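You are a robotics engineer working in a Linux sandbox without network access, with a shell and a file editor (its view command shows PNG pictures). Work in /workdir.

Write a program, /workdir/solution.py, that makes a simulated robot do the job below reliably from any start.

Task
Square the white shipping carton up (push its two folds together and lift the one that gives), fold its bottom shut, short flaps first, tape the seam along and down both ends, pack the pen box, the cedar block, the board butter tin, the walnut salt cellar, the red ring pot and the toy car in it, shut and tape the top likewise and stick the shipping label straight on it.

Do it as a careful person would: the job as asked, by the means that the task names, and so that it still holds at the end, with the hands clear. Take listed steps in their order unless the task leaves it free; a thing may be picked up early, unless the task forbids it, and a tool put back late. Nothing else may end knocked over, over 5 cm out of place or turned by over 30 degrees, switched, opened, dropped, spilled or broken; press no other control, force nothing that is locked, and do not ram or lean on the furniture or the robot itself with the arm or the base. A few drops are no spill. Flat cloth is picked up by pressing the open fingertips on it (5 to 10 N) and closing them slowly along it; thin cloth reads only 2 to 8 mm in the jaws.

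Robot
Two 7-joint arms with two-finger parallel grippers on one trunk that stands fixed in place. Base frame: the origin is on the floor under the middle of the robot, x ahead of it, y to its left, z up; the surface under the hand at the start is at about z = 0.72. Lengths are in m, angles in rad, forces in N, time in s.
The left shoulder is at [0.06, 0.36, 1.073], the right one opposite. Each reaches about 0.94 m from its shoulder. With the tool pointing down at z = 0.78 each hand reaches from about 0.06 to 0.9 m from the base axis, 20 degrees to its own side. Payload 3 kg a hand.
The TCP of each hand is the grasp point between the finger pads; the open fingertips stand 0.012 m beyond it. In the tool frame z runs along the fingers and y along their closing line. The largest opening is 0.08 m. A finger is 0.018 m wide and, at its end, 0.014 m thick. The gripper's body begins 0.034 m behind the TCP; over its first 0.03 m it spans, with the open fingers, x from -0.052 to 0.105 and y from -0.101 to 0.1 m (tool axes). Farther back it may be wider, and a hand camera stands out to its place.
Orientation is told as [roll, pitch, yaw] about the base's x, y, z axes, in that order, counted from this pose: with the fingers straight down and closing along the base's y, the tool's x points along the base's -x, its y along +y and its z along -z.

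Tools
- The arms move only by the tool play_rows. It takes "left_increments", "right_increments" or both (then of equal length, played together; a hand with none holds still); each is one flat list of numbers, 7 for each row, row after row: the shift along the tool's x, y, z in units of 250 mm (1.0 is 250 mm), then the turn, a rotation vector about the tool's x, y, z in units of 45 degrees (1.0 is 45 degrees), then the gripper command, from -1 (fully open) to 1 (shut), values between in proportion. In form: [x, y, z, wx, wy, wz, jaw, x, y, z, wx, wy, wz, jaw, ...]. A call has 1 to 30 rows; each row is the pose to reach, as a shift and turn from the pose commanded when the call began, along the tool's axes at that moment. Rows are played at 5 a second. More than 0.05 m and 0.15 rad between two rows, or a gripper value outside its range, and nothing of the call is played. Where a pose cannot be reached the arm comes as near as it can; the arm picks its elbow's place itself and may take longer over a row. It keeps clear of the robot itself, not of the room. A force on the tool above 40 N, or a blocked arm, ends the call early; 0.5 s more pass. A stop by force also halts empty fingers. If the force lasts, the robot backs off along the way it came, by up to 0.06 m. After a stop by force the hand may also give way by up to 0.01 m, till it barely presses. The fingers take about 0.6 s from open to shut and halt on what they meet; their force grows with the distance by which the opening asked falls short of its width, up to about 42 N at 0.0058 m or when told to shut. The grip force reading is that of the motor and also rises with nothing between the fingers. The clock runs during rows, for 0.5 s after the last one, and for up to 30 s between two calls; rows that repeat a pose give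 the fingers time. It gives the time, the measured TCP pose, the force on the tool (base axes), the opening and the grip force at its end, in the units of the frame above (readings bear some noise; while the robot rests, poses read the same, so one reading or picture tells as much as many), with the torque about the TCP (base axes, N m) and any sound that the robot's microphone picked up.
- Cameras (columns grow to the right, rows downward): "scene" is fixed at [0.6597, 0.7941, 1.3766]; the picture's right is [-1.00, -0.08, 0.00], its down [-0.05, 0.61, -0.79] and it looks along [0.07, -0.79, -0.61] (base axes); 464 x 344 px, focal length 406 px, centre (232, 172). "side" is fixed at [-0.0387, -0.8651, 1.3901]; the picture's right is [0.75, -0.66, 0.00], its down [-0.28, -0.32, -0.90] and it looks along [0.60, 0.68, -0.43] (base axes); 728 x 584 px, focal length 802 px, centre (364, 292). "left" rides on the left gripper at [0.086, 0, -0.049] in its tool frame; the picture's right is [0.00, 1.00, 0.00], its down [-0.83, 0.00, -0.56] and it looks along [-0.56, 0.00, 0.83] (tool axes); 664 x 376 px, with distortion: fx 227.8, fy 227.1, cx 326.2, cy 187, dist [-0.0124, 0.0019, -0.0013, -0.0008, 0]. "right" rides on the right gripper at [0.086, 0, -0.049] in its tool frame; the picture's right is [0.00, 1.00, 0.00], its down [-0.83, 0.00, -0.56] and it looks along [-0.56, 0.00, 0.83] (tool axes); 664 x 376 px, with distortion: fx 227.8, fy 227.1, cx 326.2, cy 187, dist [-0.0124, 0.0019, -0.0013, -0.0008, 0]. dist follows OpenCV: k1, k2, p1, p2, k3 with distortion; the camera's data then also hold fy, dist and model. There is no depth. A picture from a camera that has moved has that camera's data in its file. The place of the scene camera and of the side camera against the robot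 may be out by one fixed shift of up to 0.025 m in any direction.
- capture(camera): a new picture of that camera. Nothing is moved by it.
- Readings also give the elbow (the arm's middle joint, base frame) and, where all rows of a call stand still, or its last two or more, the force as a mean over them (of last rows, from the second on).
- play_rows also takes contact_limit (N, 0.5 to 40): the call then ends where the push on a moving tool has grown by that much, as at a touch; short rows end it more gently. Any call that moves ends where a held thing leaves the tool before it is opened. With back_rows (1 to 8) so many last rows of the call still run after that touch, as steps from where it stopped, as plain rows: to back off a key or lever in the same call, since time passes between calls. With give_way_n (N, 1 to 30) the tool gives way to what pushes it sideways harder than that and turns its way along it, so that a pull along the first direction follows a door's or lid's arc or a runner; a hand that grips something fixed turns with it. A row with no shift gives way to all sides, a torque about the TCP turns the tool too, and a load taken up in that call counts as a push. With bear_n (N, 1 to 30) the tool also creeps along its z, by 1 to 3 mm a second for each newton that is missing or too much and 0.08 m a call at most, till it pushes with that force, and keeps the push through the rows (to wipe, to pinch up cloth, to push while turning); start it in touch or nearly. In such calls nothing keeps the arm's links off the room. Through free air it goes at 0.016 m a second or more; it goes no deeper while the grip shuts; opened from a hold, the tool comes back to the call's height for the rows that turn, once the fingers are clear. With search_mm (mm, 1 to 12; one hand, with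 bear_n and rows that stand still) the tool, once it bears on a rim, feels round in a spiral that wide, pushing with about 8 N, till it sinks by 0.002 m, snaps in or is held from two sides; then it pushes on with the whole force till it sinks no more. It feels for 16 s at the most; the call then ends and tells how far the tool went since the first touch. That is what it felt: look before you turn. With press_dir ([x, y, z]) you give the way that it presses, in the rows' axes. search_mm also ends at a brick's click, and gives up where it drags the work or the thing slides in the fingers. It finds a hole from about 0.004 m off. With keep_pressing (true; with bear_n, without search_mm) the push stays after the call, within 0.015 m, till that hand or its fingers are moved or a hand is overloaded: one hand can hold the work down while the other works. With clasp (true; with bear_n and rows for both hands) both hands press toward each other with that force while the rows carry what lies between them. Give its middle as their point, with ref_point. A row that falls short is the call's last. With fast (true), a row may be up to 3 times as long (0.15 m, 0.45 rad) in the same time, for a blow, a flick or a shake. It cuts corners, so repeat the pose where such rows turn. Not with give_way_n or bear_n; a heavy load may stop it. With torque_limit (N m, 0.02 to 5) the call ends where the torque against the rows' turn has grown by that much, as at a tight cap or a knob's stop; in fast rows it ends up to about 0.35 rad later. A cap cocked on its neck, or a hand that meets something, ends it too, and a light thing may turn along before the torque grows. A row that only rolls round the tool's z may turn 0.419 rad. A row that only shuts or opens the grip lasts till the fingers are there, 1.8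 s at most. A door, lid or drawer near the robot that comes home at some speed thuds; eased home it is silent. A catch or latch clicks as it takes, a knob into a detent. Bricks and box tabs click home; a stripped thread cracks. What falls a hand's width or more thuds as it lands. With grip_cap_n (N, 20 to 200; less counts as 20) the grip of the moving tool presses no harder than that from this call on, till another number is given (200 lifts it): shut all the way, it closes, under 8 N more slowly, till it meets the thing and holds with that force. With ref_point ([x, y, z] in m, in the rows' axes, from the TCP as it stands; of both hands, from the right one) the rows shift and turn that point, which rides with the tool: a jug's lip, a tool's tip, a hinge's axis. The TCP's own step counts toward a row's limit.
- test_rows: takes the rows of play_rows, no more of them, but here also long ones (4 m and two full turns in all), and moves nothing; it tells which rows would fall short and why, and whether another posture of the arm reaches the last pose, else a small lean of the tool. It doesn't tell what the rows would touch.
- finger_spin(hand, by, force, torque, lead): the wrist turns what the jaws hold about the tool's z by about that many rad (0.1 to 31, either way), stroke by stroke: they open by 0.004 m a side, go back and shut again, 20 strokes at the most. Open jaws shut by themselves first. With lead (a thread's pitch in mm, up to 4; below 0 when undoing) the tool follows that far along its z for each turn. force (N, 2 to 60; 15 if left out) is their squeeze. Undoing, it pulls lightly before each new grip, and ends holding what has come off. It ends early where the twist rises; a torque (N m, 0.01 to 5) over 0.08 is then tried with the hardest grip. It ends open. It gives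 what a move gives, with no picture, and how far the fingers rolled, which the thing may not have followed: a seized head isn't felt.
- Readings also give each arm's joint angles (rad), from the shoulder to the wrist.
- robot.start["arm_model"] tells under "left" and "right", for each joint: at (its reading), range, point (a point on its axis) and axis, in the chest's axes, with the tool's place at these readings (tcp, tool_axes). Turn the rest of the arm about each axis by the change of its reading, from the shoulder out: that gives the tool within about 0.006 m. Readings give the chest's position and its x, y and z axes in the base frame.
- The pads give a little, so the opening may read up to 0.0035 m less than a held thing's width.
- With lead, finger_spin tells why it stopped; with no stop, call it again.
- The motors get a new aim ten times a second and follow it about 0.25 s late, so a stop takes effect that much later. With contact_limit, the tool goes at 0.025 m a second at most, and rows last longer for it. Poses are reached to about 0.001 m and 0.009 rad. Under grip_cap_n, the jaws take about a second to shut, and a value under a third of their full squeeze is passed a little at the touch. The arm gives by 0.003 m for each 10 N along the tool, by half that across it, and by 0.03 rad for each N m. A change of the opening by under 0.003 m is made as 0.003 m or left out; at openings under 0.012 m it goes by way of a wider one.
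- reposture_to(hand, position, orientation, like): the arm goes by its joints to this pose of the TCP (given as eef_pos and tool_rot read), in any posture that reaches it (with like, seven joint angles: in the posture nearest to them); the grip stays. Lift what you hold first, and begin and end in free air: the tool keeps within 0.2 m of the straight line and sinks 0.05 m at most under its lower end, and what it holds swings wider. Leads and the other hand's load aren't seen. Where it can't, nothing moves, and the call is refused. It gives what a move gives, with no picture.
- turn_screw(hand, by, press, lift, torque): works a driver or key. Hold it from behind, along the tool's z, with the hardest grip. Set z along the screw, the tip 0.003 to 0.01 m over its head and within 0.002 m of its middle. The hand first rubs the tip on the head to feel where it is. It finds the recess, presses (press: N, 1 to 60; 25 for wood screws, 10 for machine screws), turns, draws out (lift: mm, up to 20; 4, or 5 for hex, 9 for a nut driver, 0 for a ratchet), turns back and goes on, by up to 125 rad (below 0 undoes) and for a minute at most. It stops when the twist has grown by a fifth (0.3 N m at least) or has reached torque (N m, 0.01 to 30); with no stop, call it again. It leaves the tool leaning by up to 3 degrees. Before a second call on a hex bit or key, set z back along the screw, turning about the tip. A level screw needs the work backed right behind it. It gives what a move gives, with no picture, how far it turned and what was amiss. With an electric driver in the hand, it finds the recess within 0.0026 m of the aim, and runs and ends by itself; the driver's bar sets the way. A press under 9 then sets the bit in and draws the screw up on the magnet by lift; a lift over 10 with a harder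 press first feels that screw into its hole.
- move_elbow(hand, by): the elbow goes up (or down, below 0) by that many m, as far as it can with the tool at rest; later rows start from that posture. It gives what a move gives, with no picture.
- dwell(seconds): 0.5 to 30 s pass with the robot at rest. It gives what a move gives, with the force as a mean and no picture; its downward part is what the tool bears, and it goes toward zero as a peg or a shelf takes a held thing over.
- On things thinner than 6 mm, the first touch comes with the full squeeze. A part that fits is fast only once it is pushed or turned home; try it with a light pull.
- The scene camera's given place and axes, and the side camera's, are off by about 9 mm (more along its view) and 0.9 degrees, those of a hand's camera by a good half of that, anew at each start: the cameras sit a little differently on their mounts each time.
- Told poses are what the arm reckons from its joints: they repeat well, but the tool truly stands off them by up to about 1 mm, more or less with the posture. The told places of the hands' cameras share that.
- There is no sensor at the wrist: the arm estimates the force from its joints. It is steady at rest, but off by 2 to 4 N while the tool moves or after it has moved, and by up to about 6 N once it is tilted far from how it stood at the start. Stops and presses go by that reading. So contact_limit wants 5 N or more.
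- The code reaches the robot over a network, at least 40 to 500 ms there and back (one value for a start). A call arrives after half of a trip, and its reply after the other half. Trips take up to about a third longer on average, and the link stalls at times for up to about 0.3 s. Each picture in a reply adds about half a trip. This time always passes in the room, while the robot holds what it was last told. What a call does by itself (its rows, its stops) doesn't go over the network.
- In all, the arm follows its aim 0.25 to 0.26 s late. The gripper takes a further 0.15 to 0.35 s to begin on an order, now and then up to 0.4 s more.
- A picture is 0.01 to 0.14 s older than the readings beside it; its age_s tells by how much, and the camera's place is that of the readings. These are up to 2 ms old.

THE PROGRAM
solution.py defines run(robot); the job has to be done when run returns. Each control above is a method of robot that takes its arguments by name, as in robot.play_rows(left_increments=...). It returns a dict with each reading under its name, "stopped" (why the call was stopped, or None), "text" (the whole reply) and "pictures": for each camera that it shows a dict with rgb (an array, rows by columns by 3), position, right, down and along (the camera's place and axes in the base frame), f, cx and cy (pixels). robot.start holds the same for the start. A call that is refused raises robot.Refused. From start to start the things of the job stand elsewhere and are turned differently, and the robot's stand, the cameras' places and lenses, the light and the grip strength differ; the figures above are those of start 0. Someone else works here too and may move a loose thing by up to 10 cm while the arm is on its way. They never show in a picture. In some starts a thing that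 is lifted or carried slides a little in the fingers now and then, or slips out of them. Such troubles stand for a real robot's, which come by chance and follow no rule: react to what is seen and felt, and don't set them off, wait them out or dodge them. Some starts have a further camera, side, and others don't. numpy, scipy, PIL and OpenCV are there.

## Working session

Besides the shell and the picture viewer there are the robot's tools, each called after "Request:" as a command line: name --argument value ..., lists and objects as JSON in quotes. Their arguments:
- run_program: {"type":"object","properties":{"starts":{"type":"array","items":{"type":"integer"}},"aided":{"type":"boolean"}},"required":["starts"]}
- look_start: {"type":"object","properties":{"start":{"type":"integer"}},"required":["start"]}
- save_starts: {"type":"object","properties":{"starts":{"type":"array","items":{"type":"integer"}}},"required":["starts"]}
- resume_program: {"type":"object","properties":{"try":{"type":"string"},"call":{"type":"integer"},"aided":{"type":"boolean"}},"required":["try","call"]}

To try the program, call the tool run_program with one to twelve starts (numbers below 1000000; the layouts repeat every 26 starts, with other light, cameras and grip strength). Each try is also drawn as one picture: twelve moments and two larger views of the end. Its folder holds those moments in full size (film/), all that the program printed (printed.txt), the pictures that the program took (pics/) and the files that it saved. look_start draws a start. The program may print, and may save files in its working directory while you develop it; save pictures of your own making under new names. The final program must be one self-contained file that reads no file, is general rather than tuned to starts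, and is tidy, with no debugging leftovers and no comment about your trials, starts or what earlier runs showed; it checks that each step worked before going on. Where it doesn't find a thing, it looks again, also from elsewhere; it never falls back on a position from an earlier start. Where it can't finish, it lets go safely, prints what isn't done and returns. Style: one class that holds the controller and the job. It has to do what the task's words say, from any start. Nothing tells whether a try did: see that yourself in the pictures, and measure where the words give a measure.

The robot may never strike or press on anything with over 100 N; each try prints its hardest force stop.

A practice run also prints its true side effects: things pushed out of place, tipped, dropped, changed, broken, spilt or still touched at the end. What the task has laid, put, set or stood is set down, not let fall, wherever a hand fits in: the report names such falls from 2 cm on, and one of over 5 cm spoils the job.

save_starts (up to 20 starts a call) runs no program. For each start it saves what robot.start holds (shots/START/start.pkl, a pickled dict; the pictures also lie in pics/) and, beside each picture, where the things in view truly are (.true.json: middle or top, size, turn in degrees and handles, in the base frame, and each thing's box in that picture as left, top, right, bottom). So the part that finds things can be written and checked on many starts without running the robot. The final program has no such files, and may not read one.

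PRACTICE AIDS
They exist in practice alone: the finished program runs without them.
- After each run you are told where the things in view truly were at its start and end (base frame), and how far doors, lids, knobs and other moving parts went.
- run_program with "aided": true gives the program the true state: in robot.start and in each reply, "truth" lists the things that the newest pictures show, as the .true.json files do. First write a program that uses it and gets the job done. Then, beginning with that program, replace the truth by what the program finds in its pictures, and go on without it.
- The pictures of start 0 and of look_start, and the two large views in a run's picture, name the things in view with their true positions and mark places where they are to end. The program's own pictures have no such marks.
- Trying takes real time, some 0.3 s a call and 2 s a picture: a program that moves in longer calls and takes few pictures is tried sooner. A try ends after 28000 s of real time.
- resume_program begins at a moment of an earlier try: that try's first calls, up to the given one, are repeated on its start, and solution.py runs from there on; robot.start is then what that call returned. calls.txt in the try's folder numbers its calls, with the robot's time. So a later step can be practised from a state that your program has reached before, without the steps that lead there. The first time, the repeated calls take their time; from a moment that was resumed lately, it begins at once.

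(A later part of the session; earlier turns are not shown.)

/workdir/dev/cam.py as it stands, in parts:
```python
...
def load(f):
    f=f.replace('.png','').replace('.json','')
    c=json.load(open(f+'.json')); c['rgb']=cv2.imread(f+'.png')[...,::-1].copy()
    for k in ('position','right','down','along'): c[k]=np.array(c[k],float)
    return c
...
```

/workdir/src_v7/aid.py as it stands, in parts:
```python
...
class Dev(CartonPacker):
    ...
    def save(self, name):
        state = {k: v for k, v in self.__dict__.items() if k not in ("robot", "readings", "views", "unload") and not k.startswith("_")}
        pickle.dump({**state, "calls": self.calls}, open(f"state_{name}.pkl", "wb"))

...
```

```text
truly, at the end (base frame, m): white shipping carton middle [0.676, -0.088, 0.772], turned -176.0 degrees; pen box middle [0.789, 0.417, 0.732], turned -102.0 degrees; white shipping carton inside top [0.67, -0.001, 0.728], turned -176.0 degrees; cedar block middle [0.693, 0.111, 0.731], turned 3.0 degrees; board butter tin middle [0.725, 0.037, 0.74], turned -84.0 degrees; walnut salt cellar middle [0.758, -0.015, 0.746], turned 157.0 degrees; red ring pot middle [0.684, -0.03, 0.741], turned -86.0 degrees; toy car middle [0.643, 0.014, 0.743], turned -84.0 degrees; shipping label middle [0.662, 0.041, 0.825], turned -86.0 degrees; white shipping carton back top flap middle [0.667, 0.043, 0.823], turned to 90.2 degrees (shut 90.0, open 0.0); white shipping carton back wall middle [0.664, 0.086, 0.772], turned to 90.2 degrees (shut 90.0, open 0.0); white shipping carton right top flap middle [0.592, -0.006, 0.819], turned to 89.9 degrees (shut 90.0, open 0.0); red tape gun middle [0.752, -0.457, 0.749], turned -2.0 degrees; white shipping carton right wall middle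 [0.549, -0.009, 0.772], turned to 89.8 degrees (shut 90.0, open 0.0); order board middle [0.765, 0.228, 0.727], turned -90.0 degrees; white shipping carton front top flap middle [0.673, -0.045, 0.823], turned to 90.1 degrees (shut 90.0, open 0.0)
truly, parts that move: white shipping carton back bottom flap turns from 90 (shut) to 0 (open) degrees: 0 at the start, -0.2 to 90.3 on the way, 90 at the end; white shipping carton back wall turns from 90 (shut) to 0 (open) degrees: 178 at the start, 45.3 to 178 on the way, 90.2 at the end; white shipping carton right bottom flap turns from 90 (shut) to 0 (open) degrees: -0 at the start, -0 to 123.8 on the way, 89.7 at the end; white shipping carton back top flap turns from 90 (shut) to 0 (open) degrees: 0 at the start, 0 to 90.3 on the way, 90.2 at the end; white shipping carton front bottom flap turns from 90 (shut) to 0 (open) degrees: 0 at the start, -1.1 to 90.3 on the way, 90 at the end; white shipping carton left bottom flap turns from 90 (shut) to 0 (open) degrees: 0 at the start, -0.2 to 124.2 on the way, 89.7 at the end; white shipping carton left wall turns from 90 (shut) to 0 (open) degrees: 2 at the start, 2 to 90.8 on the way, 89.8 at the end; white shipping carton right wall turns from 90 (shut) to 0 (open) degrees: 2 at the start, 2 to 134.7 on the way, 89.8 at the end
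While trying to pack the pen box: test drop
While trying to pack the pen box: the walnut salt cellar is not where it was seen
While trying to pack the pen box: the walnut salt cellar is not where it was seen
While trying to pack the pen box: the walnut salt cellar is not where it was seen
While trying to pack the pen box: the walnut salt cellar is not where it was seen
-- 11 pack the pen box: 5 tries, call 388
While trying to pack the cedar block: test drop
While trying to pack the cedar block: the jaws missed the pen box
While trying to pack the cedar block: the jaws missed the pen box
While trying to pack the cedar block: the jaws missed the pen box
While trying to pack the cedar block: the jaws missed the pen box
-- 12 pack the cedar block: 5 tries, call 778
While trying to pack the board butter tin: test drop
-- 13 pack the board butter tin: 2 tries, call 880
While trying to pack the walnut salt cellar: test drop
While trying to pack the walnut salt cellar: the walnut salt cellar is not where it was seen
While trying to pack the walnut salt cellar: the walnut salt cellar is not where it was seen
While trying to pack the walnut salt cellar: the walnut salt cellar is not where it was seen
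-- 14 pack the walnut salt cellar: 5 tries, call 1060
While trying to pack the toy car: test drop
-- 16 pack the toy car: 2 tries, call 1169
Not done: pack the pen box; pack the cedar block.
== end call=1356 t=2469 real=3029

start 150: the program ran to its end; ended at 2185 s after 1235 calls; force stops 0; side effects: none; picture: runs/097_start150/film.png
truly, at the start (base frame, m): white shipping carton middle [0.74, -0.035, 0.722], turned -90.0 degrees; pen box middle [0.887, 0.225, 0.747], turned -89.0 degrees; white shipping carton inside top [0.695, -0.035, 0.808], turned -90.0 degrees; cedar block middle [0.72, 0.181, 0.746], turned -93.0 degrees; board butter tin middle [0.805, 0.273, 0.748], turned -90.0 degrees; walnut salt cellar middle [0.805, 0.179, 0.753], turned -90.0 degrees; red ring pot middle [0.72, 0.275, 0.752], turned -90.0 degrees; toy car middle [0.645, 0.225, 0.752], turned -86.0 degrees; shipping label middle [0.924, -0.32, 0.795], turned -90.0 degrees; white shipping carton back bottom flap middle [0.646, -0.205, 0.732], turned to 0.0 degrees (shut 90.0, open 0.0); white shipping carton front bottom flap middle [0.646, -0.035, 0.722], turned to 0.0 degrees (shut 90.0, open 0.0); order board middle [0.765, 0.225, 0.727], turned -90.0 degrees; white shipping carton left bottom flap middle [0.65, 0.0, 0.729], turned to 0.0 degrees (shut 90.0, open 0.0); white shipping carton back wall middle [0.74, -0.205, 0.732], turned to 178.0 degrees (shut 90.0, open 0.0); white shipping carton left wall middle [0.74, 0.0, 0.729], turned to 2.0 degrees (shut 90.0, open 0.0); white shipping carton back top flap middle [0.834, -0.205, 0.732], turned to 0.0 degrees (shut 90.0, open 0.0)
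truly, at the end (base frame, m): white shipping carton middle [0.677, -0.087, 0.772], turned -175.0 degrees; pen box middle [0.7, 0.382, 0.74], turned -90.0 degrees; white shipping carton inside top [0.67, 0.0, 0.728], turned -175.0 degrees; cedar block middle [0.765, 0.041, 0.738], turned -84.0 degrees; board butter tin middle [0.714, 0.034, 0.74], turned 127.0 degrees; walnut salt cellar middle [0.755, -0.022, 0.746], turned -77.0 degrees; red ring pot middle [0.824, -0.308, 0.74], turned -112.0 degrees; toy car middle [0.638, 0.024, 0.744], turned 95.0 degrees; shipping label middle [0.662, 0.042, 0.825], turned -85.0 degrees; white shipping carton back top flap middle [0.666, 0.043, 0.823], turned to 90.2 degrees (shut 90.0, open 0.0); white shipping carton back wall middle [0.663, 0.086, 0.772], turned to 90.2 degrees (shut 90.0, open 0.0); white shipping carton right top flap middle [0.592, -0.006, 0.819], turned to 89.9 degrees (shut 90.0, open 0.0); white shipping carton right wall middle [0.549, -0.01, 0.772], turned to 89.8 degrees (shut 90.0, open 0.0); order board middle [0.765, 0.225, 0.727], turned -90.0 degrees; red tape gun middle [0.78, -0.451, 0.749], turned 0.0 degrees; white shipping carton front top flap middle [0.674, -0.044, 0.823], turned to 90.2 degrees (shut 90.0, open 0.0)
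truly, parts that move: white shipping carton back bottom flap turns from 90 (shut) to 0 (open) degrees: 0 at the start, -0.2 to 90.3 on the way, 90 at the end; white shipping carton front bottom flap turns from 90 (shut) to 0 (open) degrees: 0 at the start, -1.4 to 90.3 on the way, 90 at the end; white shipping carton left bottom flap turns from 90 (shut) to 0 (open) degrees: 0 at the start, -0.2 to 123 on the way, 89.7 at the end; white shipping carton back wall turns from 90 (shut) to 0 (open) degrees: 178 at the start, 45.1 to 178 on the way, 90.2 at the end; white shipping carton left wall turns from 90 (shut) to 0 (open) degrees: 2 at the start, 2 to 91.5 on the way, 89.8 at the end; white shipping carton back top flap turns from 90 (shut) to 0 (open) degrees: 0 at the start, 0 to 90.3 on the way, 90.2 at the end; white shipping carton left top flap turns from 90 (shut) to 0 (open) degrees: 0 at the start, -1 to 122.7 on the way, 89.9 at the end; white shipping carton right bottom flap turns from 90 (shut) to 0 (open) degrees: -0 at the start, -0 to 124.8 on the way, 89.7 at the end
While trying to pack the pen box: test drop
While trying to pack the pen box: the pen box is not where it was seen
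While trying to pack the pen box: the pen box is not where it was seen
While trying to pack the pen box: the pen box is not where it was seen
While trying to pack the pen box: the pen box is not where it was seen
-- 11 pack the pen box: 5 tries, call 463
While trying to pack the cedar block: the pen box is not where it was seen
While trying to pack the cedar block: the pen box is not where it was seen
HEARD 577 pack the cedar block thud
While trying to pack the cedar block: test drop
-- 12 pack the cedar block: 4 tries, call 653
HEARD 670 pack the board butter tin thud
While trying to pack the board butter tin: test drop
-- 13 pack the board butter tin: 2 tries, call 751
HEARD 802 pack the red ring pot thud
While trying to pack the red ring pot: test drop
While trying to pack the red ring pot: stopped in row 2 (left hand): the force on the tool changed by as much as was asked; the commanded pose now lies on the row's line, as far along as the tool got
While trying to pack the red ring pot: stopped in row 2 (left hand): the force on the tool changed by as much as was asked; the commanded pose now lies on the row's line, as far along as the tool got
While trying to pack the red ring pot: stopped in row 2 (left hand): the force on the tool changed by as much as was asked; the commanded pose now lies on the row's line, as far along as the tool got
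While trying to pack the red ring pot: stopped in row 2 (left hand): the force on the tool changed by as much as was asked; the commanded pose now lies on the row's line, as far along as the tool got
-- 15 pack the red ring pot: 5 tries, call 933
HEARD 962 pack the toy car thud
While trying to pack the toy car: test drop
-- 16 pack the toy car: 2 tries, call 1049
Not done: pack the pen box; pack the red ring pot.
== end call=1235 t=2185 real=2757

start 156: the program ran to its end; ended at 1530 s after 785 calls; force stops 0; side effects: none; picture: runs/097_start156/film.png
truly, at the start (base frame, m): white shipping carton middle [0.688, -0.039, 0.722], turned -82.0 degrees; pen box middle [0.887, 0.225, 0.747], turned -89.0 degrees; white shipping carton inside top [0.644, -0.045, 0.808], turned -82.0 degrees; cedar block middle [0.72, 0.181, 0.746], turned -93.0 degrees; board butter tin middle [0.805, 0.273, 0.748], turned -90.0 degrees; walnut salt cellar middle [0.805, 0.179, 0.753], turned -90.0 degrees; red ring pot middle [0.72, 0.275, 0.752], turned -90.0 degrees; toy car middle [0.645, 0.225, 0.752], turned -86.0 degrees; shipping label middle [0.928, -0.304, 0.795], turned -91.0 degrees; white shipping carton back bottom flap middle [0.619, -0.22, 0.732], turned to 0.0 degrees (shut 90.0, open 0.0); white shipping carton right bottom flap middle [0.628, -0.255, 0.725], turned to -0.0 degrees (shut 90.0, open 0.0); white shipping carton back wall middle [0.712, -0.207, 0.732], turned to 178.0 degrees (shut 90.0, open 0.0); white shipping carton right wall middle [0.717, -0.242, 0.725], turned to 2.0 degrees (shut 90.0, open 0.0); white shipping carton front bottom flap middle [0.595, -0.052, 0.722], turned to 0.0 degrees (shut 90.0, open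 0.0); white shipping carton left bottom flap middle [0.594, -0.017, 0.729], turned to 0.0 degrees (shut 90.0, open 0.0); white shipping carton back top flap middle [0.805, -0.194, 0.732], turned to 0.0 degrees (shut 90.0, open 0.0)
truly, at the end (base frame, m): white shipping carton middle [0.677, -0.087, 0.772], turned -176.0 degrees; pen box middle [0.59, -0.014, 0.739], turned -70.0 degrees; white shipping carton inside top [0.67, -0.001, 0.728], turned -176.0 degrees; cedar block middle [0.766, 0.039, 0.738], turned -86.0 degrees; board butter tin middle [0.71, 0.026, 0.74], turned -94.0 degrees; walnut salt cellar middle [0.758, -0.027, 0.746], turned 37.0 degrees; red ring pot middle [0.682, -0.031, 0.741], turned -166.0 degrees; toy car middle [0.643, 0.02, 0.743], turned -84.0 degrees; shipping label middle [0.662, 0.042, 0.825], turned -86.0 degrees; white shipping carton back top flap middle [0.667, 0.043, 0.823], turned to 90.2 degrees (shut 90.0, open 0.0); white shipping carton back wall middle [0.663, 0.086, 0.772], turned to 90.2 degrees (shut 90.0, open 0.0); white shipping carton right top flap middle [0.591, -0.006, 0.819], turned to 89.9 degrees (shut 90.0, open 0.0); white shipping carton right wall middle [0.548, -0.01, 0.772], turned to 89.8 degrees (shut 90.0, open 0.0); red tape gun middle [0.755, -0.468, 0.749], turned 2.0 degrees; order board middle [0.765, 0.225, 0.727], turned -90.0 degrees; white shipping carton front top flap middle [0.673, -0.044, 0.823], turned to 90.1 degrees (shut 90.0, open 0.0)
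truly, parts that move: white shipping carton back bottom flap turns from 90 (shut) to 0 (open) degrees: 0 at the start, -0.2 to 90.3 on the way, 90 at the end; white shipping carton right bottom flap turns from 90 (shut) to 0 (open) degrees: -0 at the start, -0 to 124.5 on the way, 89.7 at the end; white shipping carton back wall turns from 90 (shut) to 0 (open) degrees: 178 at the start, 45.2 to 178 on the way, 90.2 at the end; white shipping carton right wall turns from 90 (shut) to 0 (open) degrees: 2 at the start, 2 to 134.8 on the way, 89.8 at the end; white shipping carton front bottom flap turns from 90 (shut) to 0 (open) degrees: 0 at the start, -0.5 to 90.3 on the way, 90 at the end; white shipping carton left bottom flap turns from 90 (shut) to 0 (open) degrees: 0 at the start, 0 to 122.8 on the way, 89.7 at the end; white shipping carton back top flap turns from 90 (shut) to 0 (open) degrees: 0 at the start, 0 to 90.3 on the way, 90.2 at the end; white shipping carton left wall turns from 90 (shut) to 0 (open) degrees: 2 at the start, 2 to 89.9 on the way, 89.8 at the end
HEARD 271 pack the cedar block thud
While trying to pack the cedar block: test drop
-- 12 pack the cedar block: 2 tries, call 347
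While trying to pack the walnut salt cellar: test drop
-- 14 pack the walnut salt cellar: 2 tries, call 494
While trying to pack the red ring pot: test drop
-- 15 pack the red ring pot: 2 tries, call 577
The job is done.
== end call=785 t=1530 real=2148

start 157: the program ran to its end; ended at 1846 s after 1029 calls; force stops 0; side effects: wj cellar was dropped, not set down; walnut salt cellar was let fall 20 cm into its place; picture: runs/097_start157/film.png
truly, at the start (base frame, m): white shipping carton middle [0.728, -0.021, 0.722], turned -104.0 degrees; pen box middle [0.925, 0.225, 0.747], turned -89.0 degrees; white shipping carton inside top [0.685, -0.01, 0.808], turned -104.0 degrees; cedar block middle [0.758, 0.182, 0.746], turned -93.0 degrees; board butter tin middle [0.843, 0.273, 0.748], turned -90.0 degrees; walnut salt cellar middle [0.843, 0.179, 0.753], turned -90.0 degrees; red ring pot middle [0.758, 0.276, 0.752], turned -90.0 degrees; toy car middle [0.683, 0.227, 0.752], turned -86.0 degrees; shipping label middle [0.926, -0.286, 0.795], turned -102.0 degrees; white shipping carton back bottom flap middle [0.596, -0.162, 0.732], turned to 0.0 degrees (shut 90.0, open 0.0); white shipping carton right bottom flap middle [0.591, -0.197, 0.725], turned to -0.0 degrees (shut 90.0, open 0.0); white shipping carton left bottom flap middle [0.65, 0.036, 0.729], turned to 0.0 degrees (shut 90.0, open 0.0); white shipping carton back wall middle [0.687, -0.185, 0.732], turned to 178.0 degrees (shut 90.0, open 0.0); white shipping carton right wall middle [0.678, -0.22, 0.725], turned to 2.0 degrees (shut 90.0, open 0.0); white shipping carton front bottom flap middle [0.637, 0.002, 0.722], turned to 0.0 degrees (shut 90.0,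 open 0.0); order board middle [0.803, 0.226, 0.727], turned -90.0 degrees
truly, at the end (base frame, m): white shipping carton middle [0.677, -0.086, 0.772], turned -175.0 degrees; pen box middle [0.594, -0.012, 0.739], turned -65.0 degrees; white shipping carton inside top [0.669, 0.0, 0.728], turned -175.0 degrees; cedar block middle [0.759, 0.054, 0.738], turned -77.0 degrees; board butter tin middle [0.714, 0.038, 0.74], turned -69.0 degrees; walnut salt cellar middle [0.659, 0.019, 0.742], turned -87.0 degrees; red ring pot middle [0.676, -0.028, 0.744], turned -75.0 degrees; toy car middle [0.658, 0.028, 0.776], turned -85.0 degrees; shipping label middle [0.66, 0.041, 0.825], turned -85.0 degrees; white shipping carton back top flap middle [0.665, 0.044, 0.823], turned to 90.2 degrees (shut 90.0, open 0.0); white shipping carton back wall middle [0.662, 0.087, 0.772], turned to 90.2 degrees (shut 90.0, open 0.0); white shipping carton right top flap middle [0.591, -0.006, 0.819], turned to 89.9 degrees (shut 90.0, open 0.0); white shipping carton right wall middle [0.548, -0.01, 0.772], turned to 89.8 degrees (shut 90.0, open 0.0); red tape gun middle [0.767, -0.483, 0.749], turned -8.0 degrees; white shipping carton front top flap middle [0.673, -0.043, 0.823], turned to 90.1 degrees (shut 90.0, open 0.0); white shipping carton left top flap middle [0.748, 0.007, 0.819], turned to 89.9 degrees (shut 90.0, open 0.0)
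truly, parts that move: white shipping carton back bottom flap turns from 90 (shut) to 0 (open) degrees: 0 at the start, -0.9 to 90.3 on the way, 90 at the end; white shipping carton right bottom flap turns from 90 (shut) to 0 (open) degrees: -0 at the start, -0 to 124.9 on the way, 89.7 at the end; white shipping carton left bottom flap turns from 90 (shut) to 0 (open) degrees: 0 at the start, -0.3 to 123.3 on the way, 89.7 at the end; white shipping carton back wall turns from 90 (shut) to 0 (open) degrees: 178 at the start, 45.1 to 178 on the way, 90.2 at the end; white shipping carton right wall turns from 90 (shut) to 0 (open) degrees: 2 at the start, 2 to 134.9 on the way, 89.8 at the end; white shipping carton front bottom flap turns from 90 (shut) to 0 (open) degrees: 0 at the start, -1.3 to 90.3 on the way, 90 at the end; white shipping carton left wall turns from 90 (shut) to 0 (open) degrees: 2 at the start, 2 to 91.1 on the way, 89.8 at the end; white shipping carton right top flap turns from 90 (shut) to 0 (open) degrees: -0 at the start, -0 to 122.8 on the way, 89.9 at the end
While trying to pack the pen box: test drop
-- 11 pack the pen box: 2 tries, call 364
HEARD 415 pack the board butter tin thud
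While trying to pack the board butter tin: stopped in row 20 (left hand): the held thing left the tool; the commanded pose is now the measured one
-- 13 pack the board butter tin: 2 tries, call 487
HEARD 504 pack the walnut salt cellar thud
While trying to pack the walnut salt cellar: test drop
While trying to pack the walnut salt cellar: the walnut salt cellar cannot be found
While trying to pack the walnut salt cellar: the walnut salt cellar cannot be found
While trying to pack the walnut salt cellar: the walnut salt cellar cannot be found
While trying to pack the walnut salt cellar: the walnut salt cellar cannot be found
-- 14 pack the walnut salt cellar: 5 tries, call 632
While trying to pack the red ring pot: test drop
-- 15 pack the red ring pot: 2 tries, call 752
While trying to pack the toy car: something is in the way of the toy car
-- 16 pack the toy car: 2 tries, call 843
Not done: pack the walnut salt cellar.
== end call=1029 t=1846 real=2516

start 158: the program ran to its end; ended at 2632 s after 1301 calls; force stops 5, the hardest at 67 N; side effects: wj car was dropped, not set down; toy car was let fall 6 cm into its place; picture: runs/097_start158/film.png
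truly, at the start (base frame, m): white shipping carton middle [0.719, -0.033, 0.722], turned -90.0 degrees; pen box middle [0.887, 0.225, 0.747], turned -89.0 degrees; white shipping carton inside top [0.674, -0.033, 0.808], turned -90.0 degrees; cedar block middle [0.72, 0.181, 0.746], turned -93.0 degrees; board butter tin middle [0.805, 0.273, 0.748], turned -90.0 degrees; walnut salt cellar middle [0.805, 0.179, 0.753], turned -90.0 degrees; red ring pot middle [0.72, 0.275, 0.752], turned -90.0 degrees; toy car middle [0.645, 0.225, 0.752], turned -86.0 degrees; shipping label middle [0.941, -0.307, 0.795], turned -88.0 degrees; white shipping carton back bottom flap middle [0.625, -0.203, 0.732], turned to 0.0 degrees (shut 90.0, open 0.0); order board middle [0.765, 0.225, 0.727], turned -90.0 degrees; white shipping carton front bottom flap middle [0.625, -0.033, 0.722], turned to 0.0 degrees (shut 90.0, open 0.0); white shipping carton right bottom flap middle [0.629, -0.238, 0.725], turned to -0.0 degrees (shut 90.0, open 0.0); white shipping carton left bottom flap middle [0.629, 0.002, 0.729], turned to 0.0 degrees (shut 90.0, open 0.0); white shipping carton back wall middle [0.719, -0.202, 0.732], turned to 178.0 degrees (shut 90.0, open 0.0); white shipping carton right wall middle [0.719, -0.238, 0.725], turned to 2.0 degrees (shut 90.0, open 0.0)
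truly, at the end (base frame, m): white shipping carton middle [0.677, -0.087, 0.772], turned -175.0 degrees; pen box middle [0.711, 0.17, 0.747], turned -104.0 degrees; white shipping carton inside top [0.669, -0.001, 0.728], turned -175.0 degrees; cedar block middle [0.671, 0.19, 0.746], turned -100.0 degrees; board butter tin middle [0.712, 0.031, 0.74], turned -83.0 degrees; walnut salt cellar middle [0.757, -0.024, 0.746], turned -174.0 degrees; red ring pot middle [0.706, 0.201, 0.776], turned -80.0 degrees; toy car middle [0.756, 0.281, 0.752], turned 85.0 degrees; shipping label middle [0.658, 0.041, 0.825], turned -85.0 degrees; white shipping carton back top flap middle [0.664, 0.043, 0.823], turned to 90.1 degrees (shut 90.0, open 0.0); white shipping carton back wall middle [0.661, 0.086, 0.772], turned to 90.3 degrees (shut 90.0, open 0.0); white shipping carton right top flap middle [0.59, -0.008, 0.819], turned to 89.9 degrees (shut 90.0, open 0.0); white shipping carton right wall middle [0.547, -0.012, 0.772], turned to 89.7 degrees (shut 90.0, open 0.0); order board middle [0.765, 0.226, 0.727], turned -90.0 degrees; white shipping carton left top flap middle [0.747, 0.006, 0.819], turned to 89.9 degrees (shut 90.0, open 0.0); white shipping carton front top flap middle [0.673, -0.044, 0.823], turned to 90.1 degrees (shut 90.0, open 0.0)
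truly, parts that move: white shipping carton back bottom flap turns from 90 (shut) to 0 (open) degrees: 0 at the start, -0.2 to 90.3 on the way, 90 at the end; white shipping carton front bottom flap turns from 90 (shut) to 0 (open) degrees: 0 at the start, -2.1 to 90.2 on the way, 90 at the end; white shipping carton right bottom flap turns from 90 (shut) to 0 (open) degrees: -0 at the start, -0 to 124 on the way, 89.7 at the end; white shipping carton left bottom flap turns from 90 (shut) to 0 (open) degrees: 0 at the start, -0.2 to 122.7 on the way, 89.7 at the end; white shipping carton back wall turns from 90 (shut) to 0 (open) degrees: 178 at the start, 45.2 to 178 on the way, 90.3 at the end; white shipping carton right wall turns from 90 (shut) to 0 (open) degrees: 2 at the start, 2 to 134.8 on the way, 89.7 at the end; white shipping carton left wall turns from 90 (shut) to 0 (open) degrees: 2 at the start, 2 to 91.5 on the way, 89.7 at the end; white shipping carton right top flap turns from 90 (shut) to 0 (open) degrees: -0 at the start, -0 to 123.4 on the way, 89.9 at the end
now the measured one
While trying to pack the cedar block: the jaws missed the pen box
While trying to pack the cedar block: the jaws missed the pen box
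While trying to pack the cedar block: stopped in row 2 (left hand): the held thing left the tool; the commanded pose is now the measured one
While trying to pack the cedar block: the jaws missed the pen box
-- 12 pack the cedar block: 5 tries, call 544
While trying to pack the walnut salt cellar: test drop
-- 14 pack the walnut salt cellar: 2 tries, call 644
While trying to pack the red ring pot: test drop
While trying to pack the red ring pot: stopped in row 2 (left hand): the held thing left the tool; the commanded pose is now the measured one
While trying to pack the red ring pot: stopped in row 2 (left hand): the held thing left the tool; the commanded pose is now the measured one
While trying to pack the red ring pot: the jaws missed the pen box
While trying to pack the red ring pot: the jaws missed the pen box
-- 15 pack the red ring pot: 5 tries, call 888
While trying to pack the toy car: test drop
While trying to pack the toy car: stopped in row 2 (left hand): the held thing left the tool; the commanded pose is now the measured one
While trying to pack the toy car: the jaws missed the pen box
While trying to pack the toy car: stopped in row 2 (left hand): the held thing left the tool; the commanded pose is now the measured one
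While trying to pack the toy car: the jaws missed the pen box
-- 16 pack the toy car: 5 tries, call 1060
While trying to set the box right for the label: stopped in row 5 (left hand): the force on the tool passed its limit at 50 N (the readings are from after the stop); the commanded pose is now the meas
While trying to set the box right for the label: stopped in row 5 (left hand): the force on the tool passed its limit at 49 N (the readings are from after the stop); the commanded pose is now the meas
While trying to set the box right for the label: stopped in row 5 (left hand): the force on the tool passed its limit at 51 N (the readings are from after the stop); the commanded pose is now the meas
While trying to set the box right for the label: stopped in row 5 (left hand): the force on the tool passed its limit at 67 N (the readings are from after the stop); the commanded pose is now the meas
-- 25 set the box right for the label: 5 tries, call 1249
Not done: pack the pen box; pack the cedar block; pack the red ring pot; pack the toy car.
== end call=1301 t=2632 real=3108

start 159: the program ran to its end; ended at 2187 s after 1258 calls; force stops 0; side effects: wj butter was dropped, not set down; wj ring pot was dropped, not set down; red ring pot was let fall 20 cm into its place; picture: runs/097_start159/film.png
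truly, at the start (base frame, m): white shipping carton middle [0.686, -0.066, 0.722], turned -79.0 degrees; pen box middle [0.908, 0.206, 0.747], turned -97.0 degrees; white shipping carton inside top [0.642, -0.074, 0.808], turned -79.0 degrees; cedar block middle [0.736, 0.185, 0.746], turned -101.0 degrees; board butter tin middle [0.833, 0.265, 0.748], turned -98.0 degrees; walnut salt cellar middle [0.82, 0.172, 0.753], turned -98.0 degrees; red ring pot middle [0.749, 0.278, 0.752], turned -98.0 degrees; toy car middle [0.668, 0.239, 0.752], turned -94.0 degrees; shipping label middle [0.952, -0.303, 0.795], turned -85.0 degrees; white shipping carton back bottom flap middle [0.625, -0.25, 0.732], turned to 0.0 degrees (shut 90.0, open 0.0); white shipping carton front bottom flap middle [0.594, -0.083, 0.722], turned to 0.0 degrees (shut 90.0, open 0.0); white shipping carton back wall middle [0.717, -0.233, 0.732], turned to 178.0 degrees (shut 90.0, open 0.0); white shipping carton left bottom flap middle [0.591, -0.048, 0.729], turned to 0.0 degrees (shut 90.0, open 0.0); white shipping carton left wall middle [0.68, -0.031, 0.729], turned to 2.0 degrees (shut 90.0, open 0.0); white shipping carton back top flap middle [0.81, -0.215, 0.732], turned to 0.0 degrees (shut 90.0, open 0.0); white shipping carton front top flap middle [0.778, -0.048, 0.722], turned to 0.0 degrees (shut 90.0, open 0.0)
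truly, at the end (base frame, m): white shipping carton middle [0.677, -0.087, 0.772], turned -175.0 degrees; pen box middle [0.748, 0.174, 0.747], turned -93.0 degrees; white shipping carton inside top [0.669, 0.0, 0.728], turned -175.0 degrees; cedar block middle [0.71, 0.229, 0.746], turned -93.0 degrees; board butter tin middle [0.199, 0.042, 0.059], turned -89.0 degrees; walnut salt cellar middle [0.751, -0.031, 0.746], turned -42.0 degrees; red ring pot middle [0.66, 0.048, 0.741], turned -96.0 degrees; toy car middle [0.653, 0.017, 0.76], turned -88.0 degrees; shipping label middle [0.659, 0.041, 0.825], turned -84.0 degrees; white shipping carton back top flap middle [0.665, 0.043, 0.823], turned to 90.2 degrees (shut 90.0, open 0.0); white shipping carton back wall middle [0.661, 0.086, 0.772], turned to 90.3 degrees (shut 90.0, open 0.0); white shipping carton right top flap middle [0.591, -0.007, 0.819], turned to 89.9 degrees (shut 90.0, open 0.0); white shipping carton right wall middle [0.548, -0.011, 0.772], turned to 89.7 degrees (shut 90.0, open 0.0); red tape gun middle [0.761, -0.464, 0.749], turned 5.0 degrees; white shipping carton left top flap middle [0.747, 0.007, 0.819], turned to 89.9 degrees (shut 90.0, open 0.0); white shipping carton front top flap middle [0.673, -0.044, 0.823], turned to 90.1 degrees (shut 90.0, open 0.0)
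truly, parts that move: white shipping carton back bottom flap turns from 90 (shut) to 0 (open) degrees: 0 at the start, -0.2 to 90.3 on the way, 90 at the end; white shipping carton front bottom flap turns from 90 (shut) to 0 (open) degrees: 0 at the start, -1.9 to 90.3 on the way, 90 at the end; white shipping carton back wall turns from 90 (shut) to 0 (open) degrees: 178 at the start, 45.2 to 178 on the way, 90.3 at the end; white shipping carton left bottom flap turns from 90 (shut) to 0 (open) degrees: 0 at the start, 0 to 122.5 on the way, 89.7 at the end; white shipping carton left wall turns from 90 (shut) to 0 (open) degrees: 2 at the start, 2 to 91.3 on the way, 89.7 at the end; white shipping carton back top flap turns from 90 (shut) to 0 (open) degrees: 0 at the start, 0 to 90.3 on the way, 90.2 at the end; white shipping carton front top flap turns from 90 (shut) to 0 (open) degrees: 0 at the start, -1.5 to 90.3 on the way, 90.1 at the end; white shipping carton left top flap turns from 90 (shut) to 0 (open) degrees: 0 at the start, -0.3 to 123.7 on the way, 89.9 at the end
While trying to pack the pen box: test drop
While trying to pack the pen box: the jaws missed the cedar block
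While trying to pack the pen box: the jaws missed the cedar block
While trying to pack the pen box: the jaws missed the cedar block
While trying to pack the pen box: the jaws missed the cedar block
-- 11 pack the pen box: 5 tries, call 411
While trying to pack the cedar block: the jaws missed the pen box
While trying to pack the cedar block: the jaws missed the pen box
While trying to pack the cedar block: stopped in row 2 (left hand): the held thing left the tool; the commanded pose is now the measured one
While trying to pack the cedar block: stopped in row 2 (left hand): the held thing left the tool; the commanded pose is now the measured one
While trying to pack the cedar block: the jaws missed the pen box
-- 12 pack the cedar block: 5 tries, call 551
HEARD 568 pack the board butter tin thud, thud
While trying to pack the board butter tin: test drop
While trying to pack the board butter tin: the board butter tin cannot be found
While trying to pack the board butter tin: the board butter tin cannot be found
While trying to pack the board butter tin: the board butter tin cannot be found
While trying to pack the board butter tin: the board butter tin cannot be found
-- 13 pack the board butter tin: 5 tries, call 696
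HEARD 725 pack the walnut salt cellar thud
While trying to pack the walnut salt cellar: test drop
While trying to pack the walnut salt cellar: stopped in row 2 (left hand): the held thing left the tool; the commanded pose is now the measured one
While trying to pack the walnut salt cellar: stopped in row 1 (left hand): the held thing left the tool; the commanded pose is now the measured one
-- 14 pack the walnut salt cellar: 4 tries, call 911
HEARD 940 pack the red ring pot thud
While trying to pack the red ring pot: test drop
-- 15 pack the red ring pot: 2 tries, call 986
While trying to pack the toy car: test drop
-- 16 pack the toy car: 2 tries, call 1071
Not done: pack the pen box; pack the cedar block; pack the board butter tin.
== end call=1258 t=2187 real=2980
```

```bash
cd /workdir; cp keep/solution_091.py solution.py; for s in 131 132 158 159; do echo "--- $s"; awk '/^DROP pack the pen/{f=1} f{print} /While trying to pack the pen box: (the jaws|stopped)/{if(f&&++n==1)exit}' runs/097_start$s/log.txt | grep -E "DROP|spot (pen|cedar|red|toy)|pick:|STOP|While" | cut -c1-150; done
```

```text
--- 131
DROP pack the pen box 4 21 -9 [0.779 0.187 0.828]
While trying to pack the pen box: test drop
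   spot pen box 0.6 [0.8052 0.1735 0.735 ] 84.8 tip0 ([0.798, 0.177, 0.757], -94.0, 38)
   spot cedar block 0.83 [0.7558 0.1817 0.735 ] -94.0 tip0 ([0.758, 0.182, 0.746], -94.0, 0)
   spot red ring pot 0.94 [0.758  0.2755 0.735 ] -90.0 tip0 ([0.758, 0.276, 0.752], -90.0, 0)
   spot toy car 0.99 [0.683 0.226 0.735] -86.7 tip0 ([0.683, 0.227, 0.752], -86.0, 0)
   spot cedar block 0.75 [0.7558 0.1802 0.735 ] -94.0 tip0 ([0.758, 0.182, 0.746], -94.0, 0)
[317 623s] pick:1354 | l [0.755,0.172,0.79] e[-0.3,-0.2,0.3] F[1,-1,0] g0.0802 
[318 624s] pick:1355 | l [0.755,0.172,0.791] e[-0.2,-0.5,0.7] F[1,0,1] g0.0581 
[319 626s] pick:1357 | l [0.756,0.172,0.788] e[0.0,0.0,0.0] F[1,0,0] g0.0581 
   STOP 319 stopped in row 1 (left hand): the force on the tool changed by as much as was asked; the commanded pose now lies on the row's line, as far
[320 626s] pick:1361 | l [0.755,0.172,0.79] e[-1.5,-0.0,-0.2] F[0,-1,-1] g0.0581 
[321 628s] pick:1362 | l [0.755,0.172,0.79] e[-1.5,-0.4,-0.2] F[0,-1,0] g0.0000 
While trying to pack the pen box: the jaws missed the cedar block
--- 132
DROP pack the pen box 6 22 -15 [0.754 0.163 0.828]
While trying to pack the pen box: test drop
   spot pen box 0.73 [0.7393 0.145  0.735 ] 76.0 tip90 ([0.739, 0.145, 0.755], -104.0, 90)
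   spot cedar block 0.84 [0.7077 0.1818 0.735 ] -95.5 tip0 ([0.708, 0.181, 0.746], -94.0, 0)
   spot red ring pot 0.94 [0.7198 0.2755 0.735 ] -90.0 tip0 ([0.72, 0.275, 0.752], -90.0, 0)
   spot toy car 1.0 [0.6448 0.2253 0.735 ] -86.0 tip0 ([0.645, 0.225, 0.752], -86.0, 0)
   spot cedar block 0.73 [0.707  0.1825 0.735 ] -94.0 tip0 ([0.708, 0.181, 0.746], -94.0, 0)
[273 553s] pick:1354 | l [0.706,0.174,0.79] e[-0.2,-0.6,0.3] F[-1,0,0] g0.0799 
[274 556s] pick:1355 | l [0.706,0.174,0.79] e[-0.3,-0.4,0.2] F[-1,1,0] g0.0572 
[275 557s] pick:1357 | l [0.706,0.174,0.787] e[0.0,0.0,0.0] F[-1,0,0] g0.0572 
   STOP 275 stopped in row 1 (left hand): the force on the tool changed by as much as was asked; the commanded pose now lies on the row's line, as far
[276 558s] pick:1361 | l [0.706,0.174,0.789] e[0.2,0.2,0.1] F[-1,0,0] g0.0572 
[277 562s] pick:1362 | l [0.706,0.174,0.789] e[0.2,0.2,0.1] F[-1,0,-1] g0.0004 
While trying to pack the pen box: the jaws missed the cedar block
--- 158
DROP pack the pen box 6 22 3 [0.754 0.163 0.828]
While trying to pack the pen box: test drop
   spot pen box 0.94 [0.728  0.1473 0.735 ] 74.8 tip0 ([0.727, 0.147, 0.747], -104.0, 180)
   spot cedar block 0.89 [0.6928 0.1885 0.735 ] 76.0 tip0 ([0.694, 0.187, 0.746], -104.0, 0)
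   spot red ring pot 0.95 [0.719  0.2763 0.735 ] -90.0 tip0 ([0.72, 0.275, 0.752], -90.0, 0)
   spot toy car 1.0 [0.644  0.2267 0.735 ] -85.2 tip0 ([0.645, 0.225, 0.752], -86.0, 0)
[262 566s] pick:1354 | l [0.802,0.182,0.8] e[0.2,-0.5,-0.1] F[2,0,0] g0.0801 
[263 568s] pick:1355 | l [0.802,0.182,0.8] e[0.2,-0.5,-0.1] F[1,0,-1] g0.0711 
[264 570s] pick:1357 | l [0.801,0.182,0.765] e[-0.4,0.1,0.0] F[0,0,-1] g0.0711 
[265 572s] pick:1362 | l [0.801,0.183,0.765] e[-0.4,0.2,0.1] F[0,0,-1] g0.0532 
[266 573s] pick:1362 | l [0.801,0.183,0.765] e[-0.4,0.2,0.1] F[0,0,-1] g0.0532 
[267 575s] pick:1366 | l [0.802,0.183,0.785] e[-0.2,0.2,0.1] F[0,-1,-2] g0.0532 
[268 576s] pick:1367 | l [0.802,0.183,0.825] e[-0.2,0.3,-0.2] F[-1,0,0] g0.0532 
   spot pen box 0.94 [0.7272 0.148  0.735 ] 75.3 tip0 ([0.727, 0.147, 0.747], -104.0, 180)
   spot cedar block 0.88 [0.6928 0.1885 0.735 ] 76.0 tip0 ([0.694, 0.187, 0.746], -104.0, 0)
   spot red ring pot 0.94 [0.719 0.277 0.735] -90.0 tip0 ([0.72, 0.275, 0.752], -90.0, 0)
   spot toy car 1.0 [0.644  0.2267 0.735 ] -86.0 tip0 ([0.645, 0.225, 0.752], -86.0, 0)
   spot cedar block 0.83 [0.6921 0.1885 0.735 ] 75.3 tip0 ([0.694, 0.187, 0.746], -104.0, 0)
[286 614s] pick:1354 | l [0.69,0.18,0.79] e[0.0,-0.5,0.1] F[-1,-1,0] g0.0801 
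[287 616s] pick:1355 | l [0.69,0.18,0.79] e[-0.2,-0.6,-0.1] F[0,-1,0] g0.0581 
[288 618s] pick:1357 | l [0.69,0.18,0.772] e[0.0,0.0,0.0] F[-1,-1,0] g0.0581 
   STOP 288 stopped in row 1 (left hand): the force on the tool changed by as much as was asked; the commanded pose now lies on the row's line, as far
[289 619s] pick:1361 | l [0.69,0.181,0.773] e[-0.9,0.2,-0.7] F[-1,-1,-1] g0.0581 
[290 622s] pick:1362 | l [0.69,0.181,0.774] e[-0.8,0.3,0.0] F[-1,-1,-1] g0.0000 
While trying to pack the pen box: the jaws missed the cedar block
--- 159
DROP pack the pen box 5 21 -3 [0.754 0.164 0.828]
While trying to pack the pen box: test drop
   spot pen box 0.76 [0.7715 0.1593 0.735 ] 79.3 tip0 ([0.773, 0.159, 0.747], -101.0, 0)
   spot cedar block 0.84 [0.7348 0.1862 0.735 ] 76.8 tip0 ([0.736, 0.185, 0.746], -101.0, 0)
   spot red ring pot 0.91 [0.7482 0.2792 0.735 ] -90.0 tip0 ([0.749, 0.278, 0.752], -98.0, 0)
   spot toy car 0.99 [0.6672 0.2395 0.735 ] -94.0 tip0 ([0.668, 0.239, 0.752], -94.0, 0)
   spot cedar block 0.78 [0.734  0.1862 0.735 ] 79.3 tip0 ([0.736, 0.185, 0.746], -101.0, 0)
[316 615s] pick:1354 | l [0.732,0.179,0.79] e[-0.4,0.2,0.3] F[1,-1,1] g0.0800 
[317 617s] pick:1355 | l [0.732,0.179,0.79] e[-0.4,0.2,0.4] F[1,-1,1] g0.0576 
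[318 618s] pick:1357 | l [0.733,0.178,0.771] e[0.0,0.0,0.0] F[1,2,0] g0.0576 
   STOP 318 stopped in row 1 (left hand): the force on the tool changed by as much as was asked; the commanded pose now lies on the row's line, as far
[319 619s] pick:1361 | l [0.733,0.178,0.774] e[-0.4,0.2,0.2] F[1,1,0] g0.0576 
[320 622s] pick:1362 | l [0.733,0.178,0.773] e[-0.4,0.2,-0.3] F[1,1,0] g0.0000 
While trying to pack the pen box: the jaws missed the cedar block
```

```bash
cd /workdir; for s in 137 150; do echo "--- $s"; awk '/^DROP pack the pen/{f=1} f{print} /not where it was seen/{if(f&&++n==1)exit}' runs/097_start$s/log.txt | grep -E "DROP|spot (pen|cedar|walnut)|pick:|draw_n|STOP|While" | cut -c1-150; done; grep -B3 -m1 "passed its limit" runs/097_start158/log.txt | cut -c1-220; echo; grep -B6 -m1 "ring pot: stopped in row 2" runs/097_start150/log.txt | cut -c1-170
```

```text
--- 137
DROP pack the pen box 7 22 20 [0.735 0.148 0.828]
While trying to pack the pen box: test drop
   spot pen box 0.89 [0.7692 0.1262 0.72  ] -90.0 tip0 ([0.762, 0.127, 0.747], -85.0, 11)
   spot cedar block 0.9 [0.6928 0.1878 0.735 ] 47.0 tip0 ([0.693, 0.188, 0.746], -133.0, 0)
   spot walnut salt cellar 0.42 [0.8068 0.1802 0.735 ] -90.0 tip0 ([0.805, 0.179, 0.753], -90.0, 0)
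   spot walnut salt cellar 0.41 [0.8068 0.1795 0.735 ] -90.0 tip0 ([0.805, 0.179, 0.753], -90.0, 0)
   spot walnut salt cellar 0.44 [0.807 0.18  0.735] -90.0 tip0 ([0.805, 0.179, 0.753], -90.0, 0)
   spot walnut salt cellar 0.12 [0.8643 0.1387 0.735 ] -90.0 tip0 ([0.805, 0.179, 0.753], -90.0, 0)
   spot walnut salt cellar 0.01 [ 0.4279 -0.0613  0.72  ] 79.8 tip90 ([0.805, 0.179, 0.753], -90.0, 0)
   spot walnut salt cellar 0.31 [0.8077 0.1807 0.735 ] -165.0 tip0 ([0.805, 0.179, 0.753], -90.0, 0)
While trying to pack the pen box: the walnut salt cellar is not where it was seen
--- 150
DROP pack the pen box 10 22 -3 [0.712 0.134 0.878]
While trying to pack the pen box: test drop
   spot pen box 0.84 [0.7063 0.1007 0.72  ] -80.0 tip0 ([0.701, 0.106, 0.756], -76.0, 18)
   spot cedar block 0.67 [0.7198 0.1825 0.735 ] -93.0 tip0 ([0.72, 0.181, 0.746], -93.0, 0)
   spot walnut salt cellar 0.73 [0.8052 0.1795 0.735 ] -90.0 tip0 ([0.805, 0.179, 0.753], -90.0, 0)
   spot pen box 0.84 [0.707  0.1007 0.72  ] -80.0 tip0 ([0.701, 0.106, 0.756], -76.0, 18)
   spot cedar block 0.67 [0.7205 0.1825 0.735 ] -92.2 tip0 ([0.72, 0.181, 0.746], -93.0, 0)
   spot walnut salt cellar 0.74 [0.8053 0.1795 0.735 ] -90.0 tip0 ([0.805, 0.179, 0.753], -90.0, 0)
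   spot pen box 0.79 [0.6904 0.1721 0.735 ] -79.2 tip0 ([0.701, 0.106, 0.756], -76.0, 18)
   spot pen box 0.7 [0.6934 0.1541 0.735 ] -79.2 tip0 ([0.701, 0.106, 0.756], -76.0, 18)
   spot pen box 0.84 [0.6971 0.1384 0.735 ] -79.2 tip0 ([0.701, 0.106, 0.756], -76.0, 18)
While trying to pack the pen box: the pen box is not where it was seen
   STOP 446 stopped in row 1 (left hand): the force on the tool changed by as much as was asked; the commanded pose now lies on the row's line, as far along as th 
[447 919s] pick:1361 | l [0.725,0.174,0.772] e[-0.0,-0.3,-0.3] F[-1,2,0] g0.0560 
[448 921s] pick:1362 | l [0.726,0.174,0.772] e[0.0,0.0,0.0] F[0,1,0] g0.0381 
   STOP 448 stopped in row 1 (left hand): the force on the tool passed its limit at 40 N (the readings are from after the stop); the commanded pose is now the mea 

[829 1476s] look:395 | l [0.7,-0.079,1.02] e[-0.1,-0.1,0.1] F[0,0,-2] g0.0800 
   spot red ring pot 0.63 [ 0.7836 -0.3129  0.72  ] -12.0 tip90 ([0.781, -0.312, 0.741], -121.0, 91)
[831 1478s] find_goods:1240 | l [0.719,0.22,0.981] e[-0.6,-0.5,0.7] F[2,-2,-1] g0.0800 
[832 1480s] home_in:775 | l [0.641,-0.18,0.981] e[0.5,0.0,0.6] F[-1,-1,0] g0.0800 
[833 1484s] home_in:776 | l [0.641,-0.18,0.933] e[0.0,0.0,0.0] F[-2,-2,3] g0.0800 
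   STOP 833 stopped in row 2 (left hand): the force on the tool changed by as much as was asked; the commanded pose now lies on the row's line, as far along as th 
While trying to pack the red ring pot: stopped in row 2 (left hand): the force on the tool changed by as much as was asked; the commanded pose now lies on the row's line,
```

```bash
cd /workdir; awk '/^DROP pack the walnut/{f=1} f{print} /cannot be found/{if(f)exit}' runs/097_start157/log.txt | grep -E "DROP|spot walnut|look:" | cut -c1-130 | tail -9; awk '/^DROP pack the walnut/{f=1} f{print} /cannot be found/{if(f)exit}' runs/097_start130/log.txt | grep -E "DROP|spot walnut|look:" | cut -c1-130 | tail -4; grep -B1 -m1 "spot walnut salt cellar 0.31" runs/097_start137/log.txt | cut -c1-80; grep -B1 -m1 "spot pen box 0.79 .0.6904" runs/097_start150/log.txt | cut -c1-80; cat mont.py | head -30
```

```text
   spot walnut salt cellar 0.19 [0.6755 0.2875 0.735 ] 179.2 tip90 ([0.671, -0.073, 0.742], -110.0, 0)
[525 980s] look:395 | l [0.62,0.3,1.05] e[-0.2,0.2,-0.5] F[0,-1,0] g0.0799 
   spot walnut salt cellar 0.18 [0.6695 0.3016 0.735 ] -178.5 tip90 ([0.671, -0.073, 0.742], -110.0, 0)
[528 983s] look:395 | l [0.68,0.14,1.02] e[-0.2,-0.1,-0.3] F[0,2,1] g0.0799 
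   spot walnut salt cellar 0.2 [0.753  0.2685 0.735 ] -90.0 tip180 ([0.671, -0.073, 0.742], -110.0, 0)
[531 986s] look:395 | l [0.7,-0.079,1.02] e[-0.3,-0.4,-0.1] F[1,0,0] g0.0799 
   spot walnut salt cellar 0.14 [0.6638 0.1436 0.735 ] -90.5 tip90 ([0.671, -0.073, 0.742], -110.0, 0)
[534 990s] look:395 | l [0.64,-0.129,1.0] e[0.1,-0.5,0.1] F[1,1,0] g0.0799 
   spot walnut salt cellar 0.15 [ 0.672  -0.0752  0.72  ] -90.0 tip180 ([0.671, -0.073, 0.742], -110.0, 0)
[434 819s] look:395 | l [0.706,-0.078,1.02] e[0.3,0.0,-0.1] F[0,1,3] g0.0798 
   spot walnut salt cellar 0.14 [0.8629 0.1353 0.735 ] -90.0 tip0 ([0.686, -0.062, 0.768], -109.0, 0)
[437 823s] look:395 | l [0.652,-0.133,1.0] e[0.1,-0.4,0.3] F[0,1,2] g0.0798 
   spot walnut salt cellar 0.16 [ 0.691  -0.0656  0.72  ] -90.0 tip0 ([0.686, -0.062, 0.768], -109.0, 0)
[275 553s] look:395 | l [0.807,0.18,0.826] e[0.2,0.1,0.6] F[1,0,-1] g0.0799 
   spot walnut salt cellar 0.31 [0.8077 0.1807 0.735 ] -165.0 tip0 ([0.805, 0.17
[273 535s] look:395 | l [0.707,0.101,0.804] e[-0.3,-0.1,0.5] F[-2,-3,0] g0.0800 
   spot pen box 0.79 [0.6904 0.1721 0.735 ] -79.2 tip0 ([0.701, 0.106, 0.756], -
#!/usr/bin/env python3
"""mont.py [-s scale] [-w cols] [-c x0,y0,x1,y1] files... -> v/m.png"""
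import sys,argparse,glob,os
from PIL import Image, ImageDraw
ap=argparse.ArgumentParser(); ap.add_argument('-s',type=float,default=1); ap.add_argument('-w',type=int,default=3); ap.add_argument('-c',default=None); ap.add_argument('-o',default='/workdir/v/m.png'); ap.add_argument('-g',type=float,default=1.0); ap.add_argument('f',nargs='+')
a=ap.parse_args()
ims=[]
for f in a.f:
    im=Image.open(f).convert('RGB')
    if a.c: im=im.crop(tuple(int(v) for v in a.c.split(',')))
    if a.g!=1: im=im.point(lambda v:int(255*(v/255)**a.g))
    im=im.resize((int(im.width*a.s),int(im.height*a.s)),Image.LANCZOS)
    ImageDraw.Draw(im).text((4,4),f.replace('/workdir/','').replace('runs/','').replace('pics/',''),fill=(255,255,0))
    ims.append(im)
w=max(i.width for i in ims); h=max(i.height for i in ims)
W=min(a.w,len(ims)); H=(len(ims)+W-1)//W
M=Image.new('RGB',(w*W,h*H))
for k,im in enumerate(ims): M.paste(im,(w*(k%W),h*(k//W)))
M.save(a.o); print(M.size)
```

```bash
cd /workdir; cat > dev/pv.py <<'EOF'
"""pv.py RUN_start:call ... -> v/m.png of saved views"""
import sys, pickle, numpy as np
from PIL import Image, ImageDraw
ims = []
for a in sys.argv[1:]:
    r, c = a.split(":")
    d = pickle.load(open(f"/workdir/runs/{r}/view_{int(c):03d}_left.pkl", "rb"))
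    im = Image.fromarray(d["view"].rgb[:, 80:580]); ImageDraw.Draw(im).text((4, 4), a, fill=(255, 255, 0)); ims.append(im)
W = min(3, len(ims)); H = (len(ims) + W - 1) // W
M = Image.new("RGB", (500 * W, 376 * H))
for k, im in enumerate(ims): M.paste(im, (500 * (k % W), 376 * (k // W)))
M.save("/workdir/v/m.png")
EOF
python3 dev/pv.py 097_start157:532 097_start157:535 097_start130:435 097_start130:438 097_start137:276 097_start150:274
```

```text
(no output)
```

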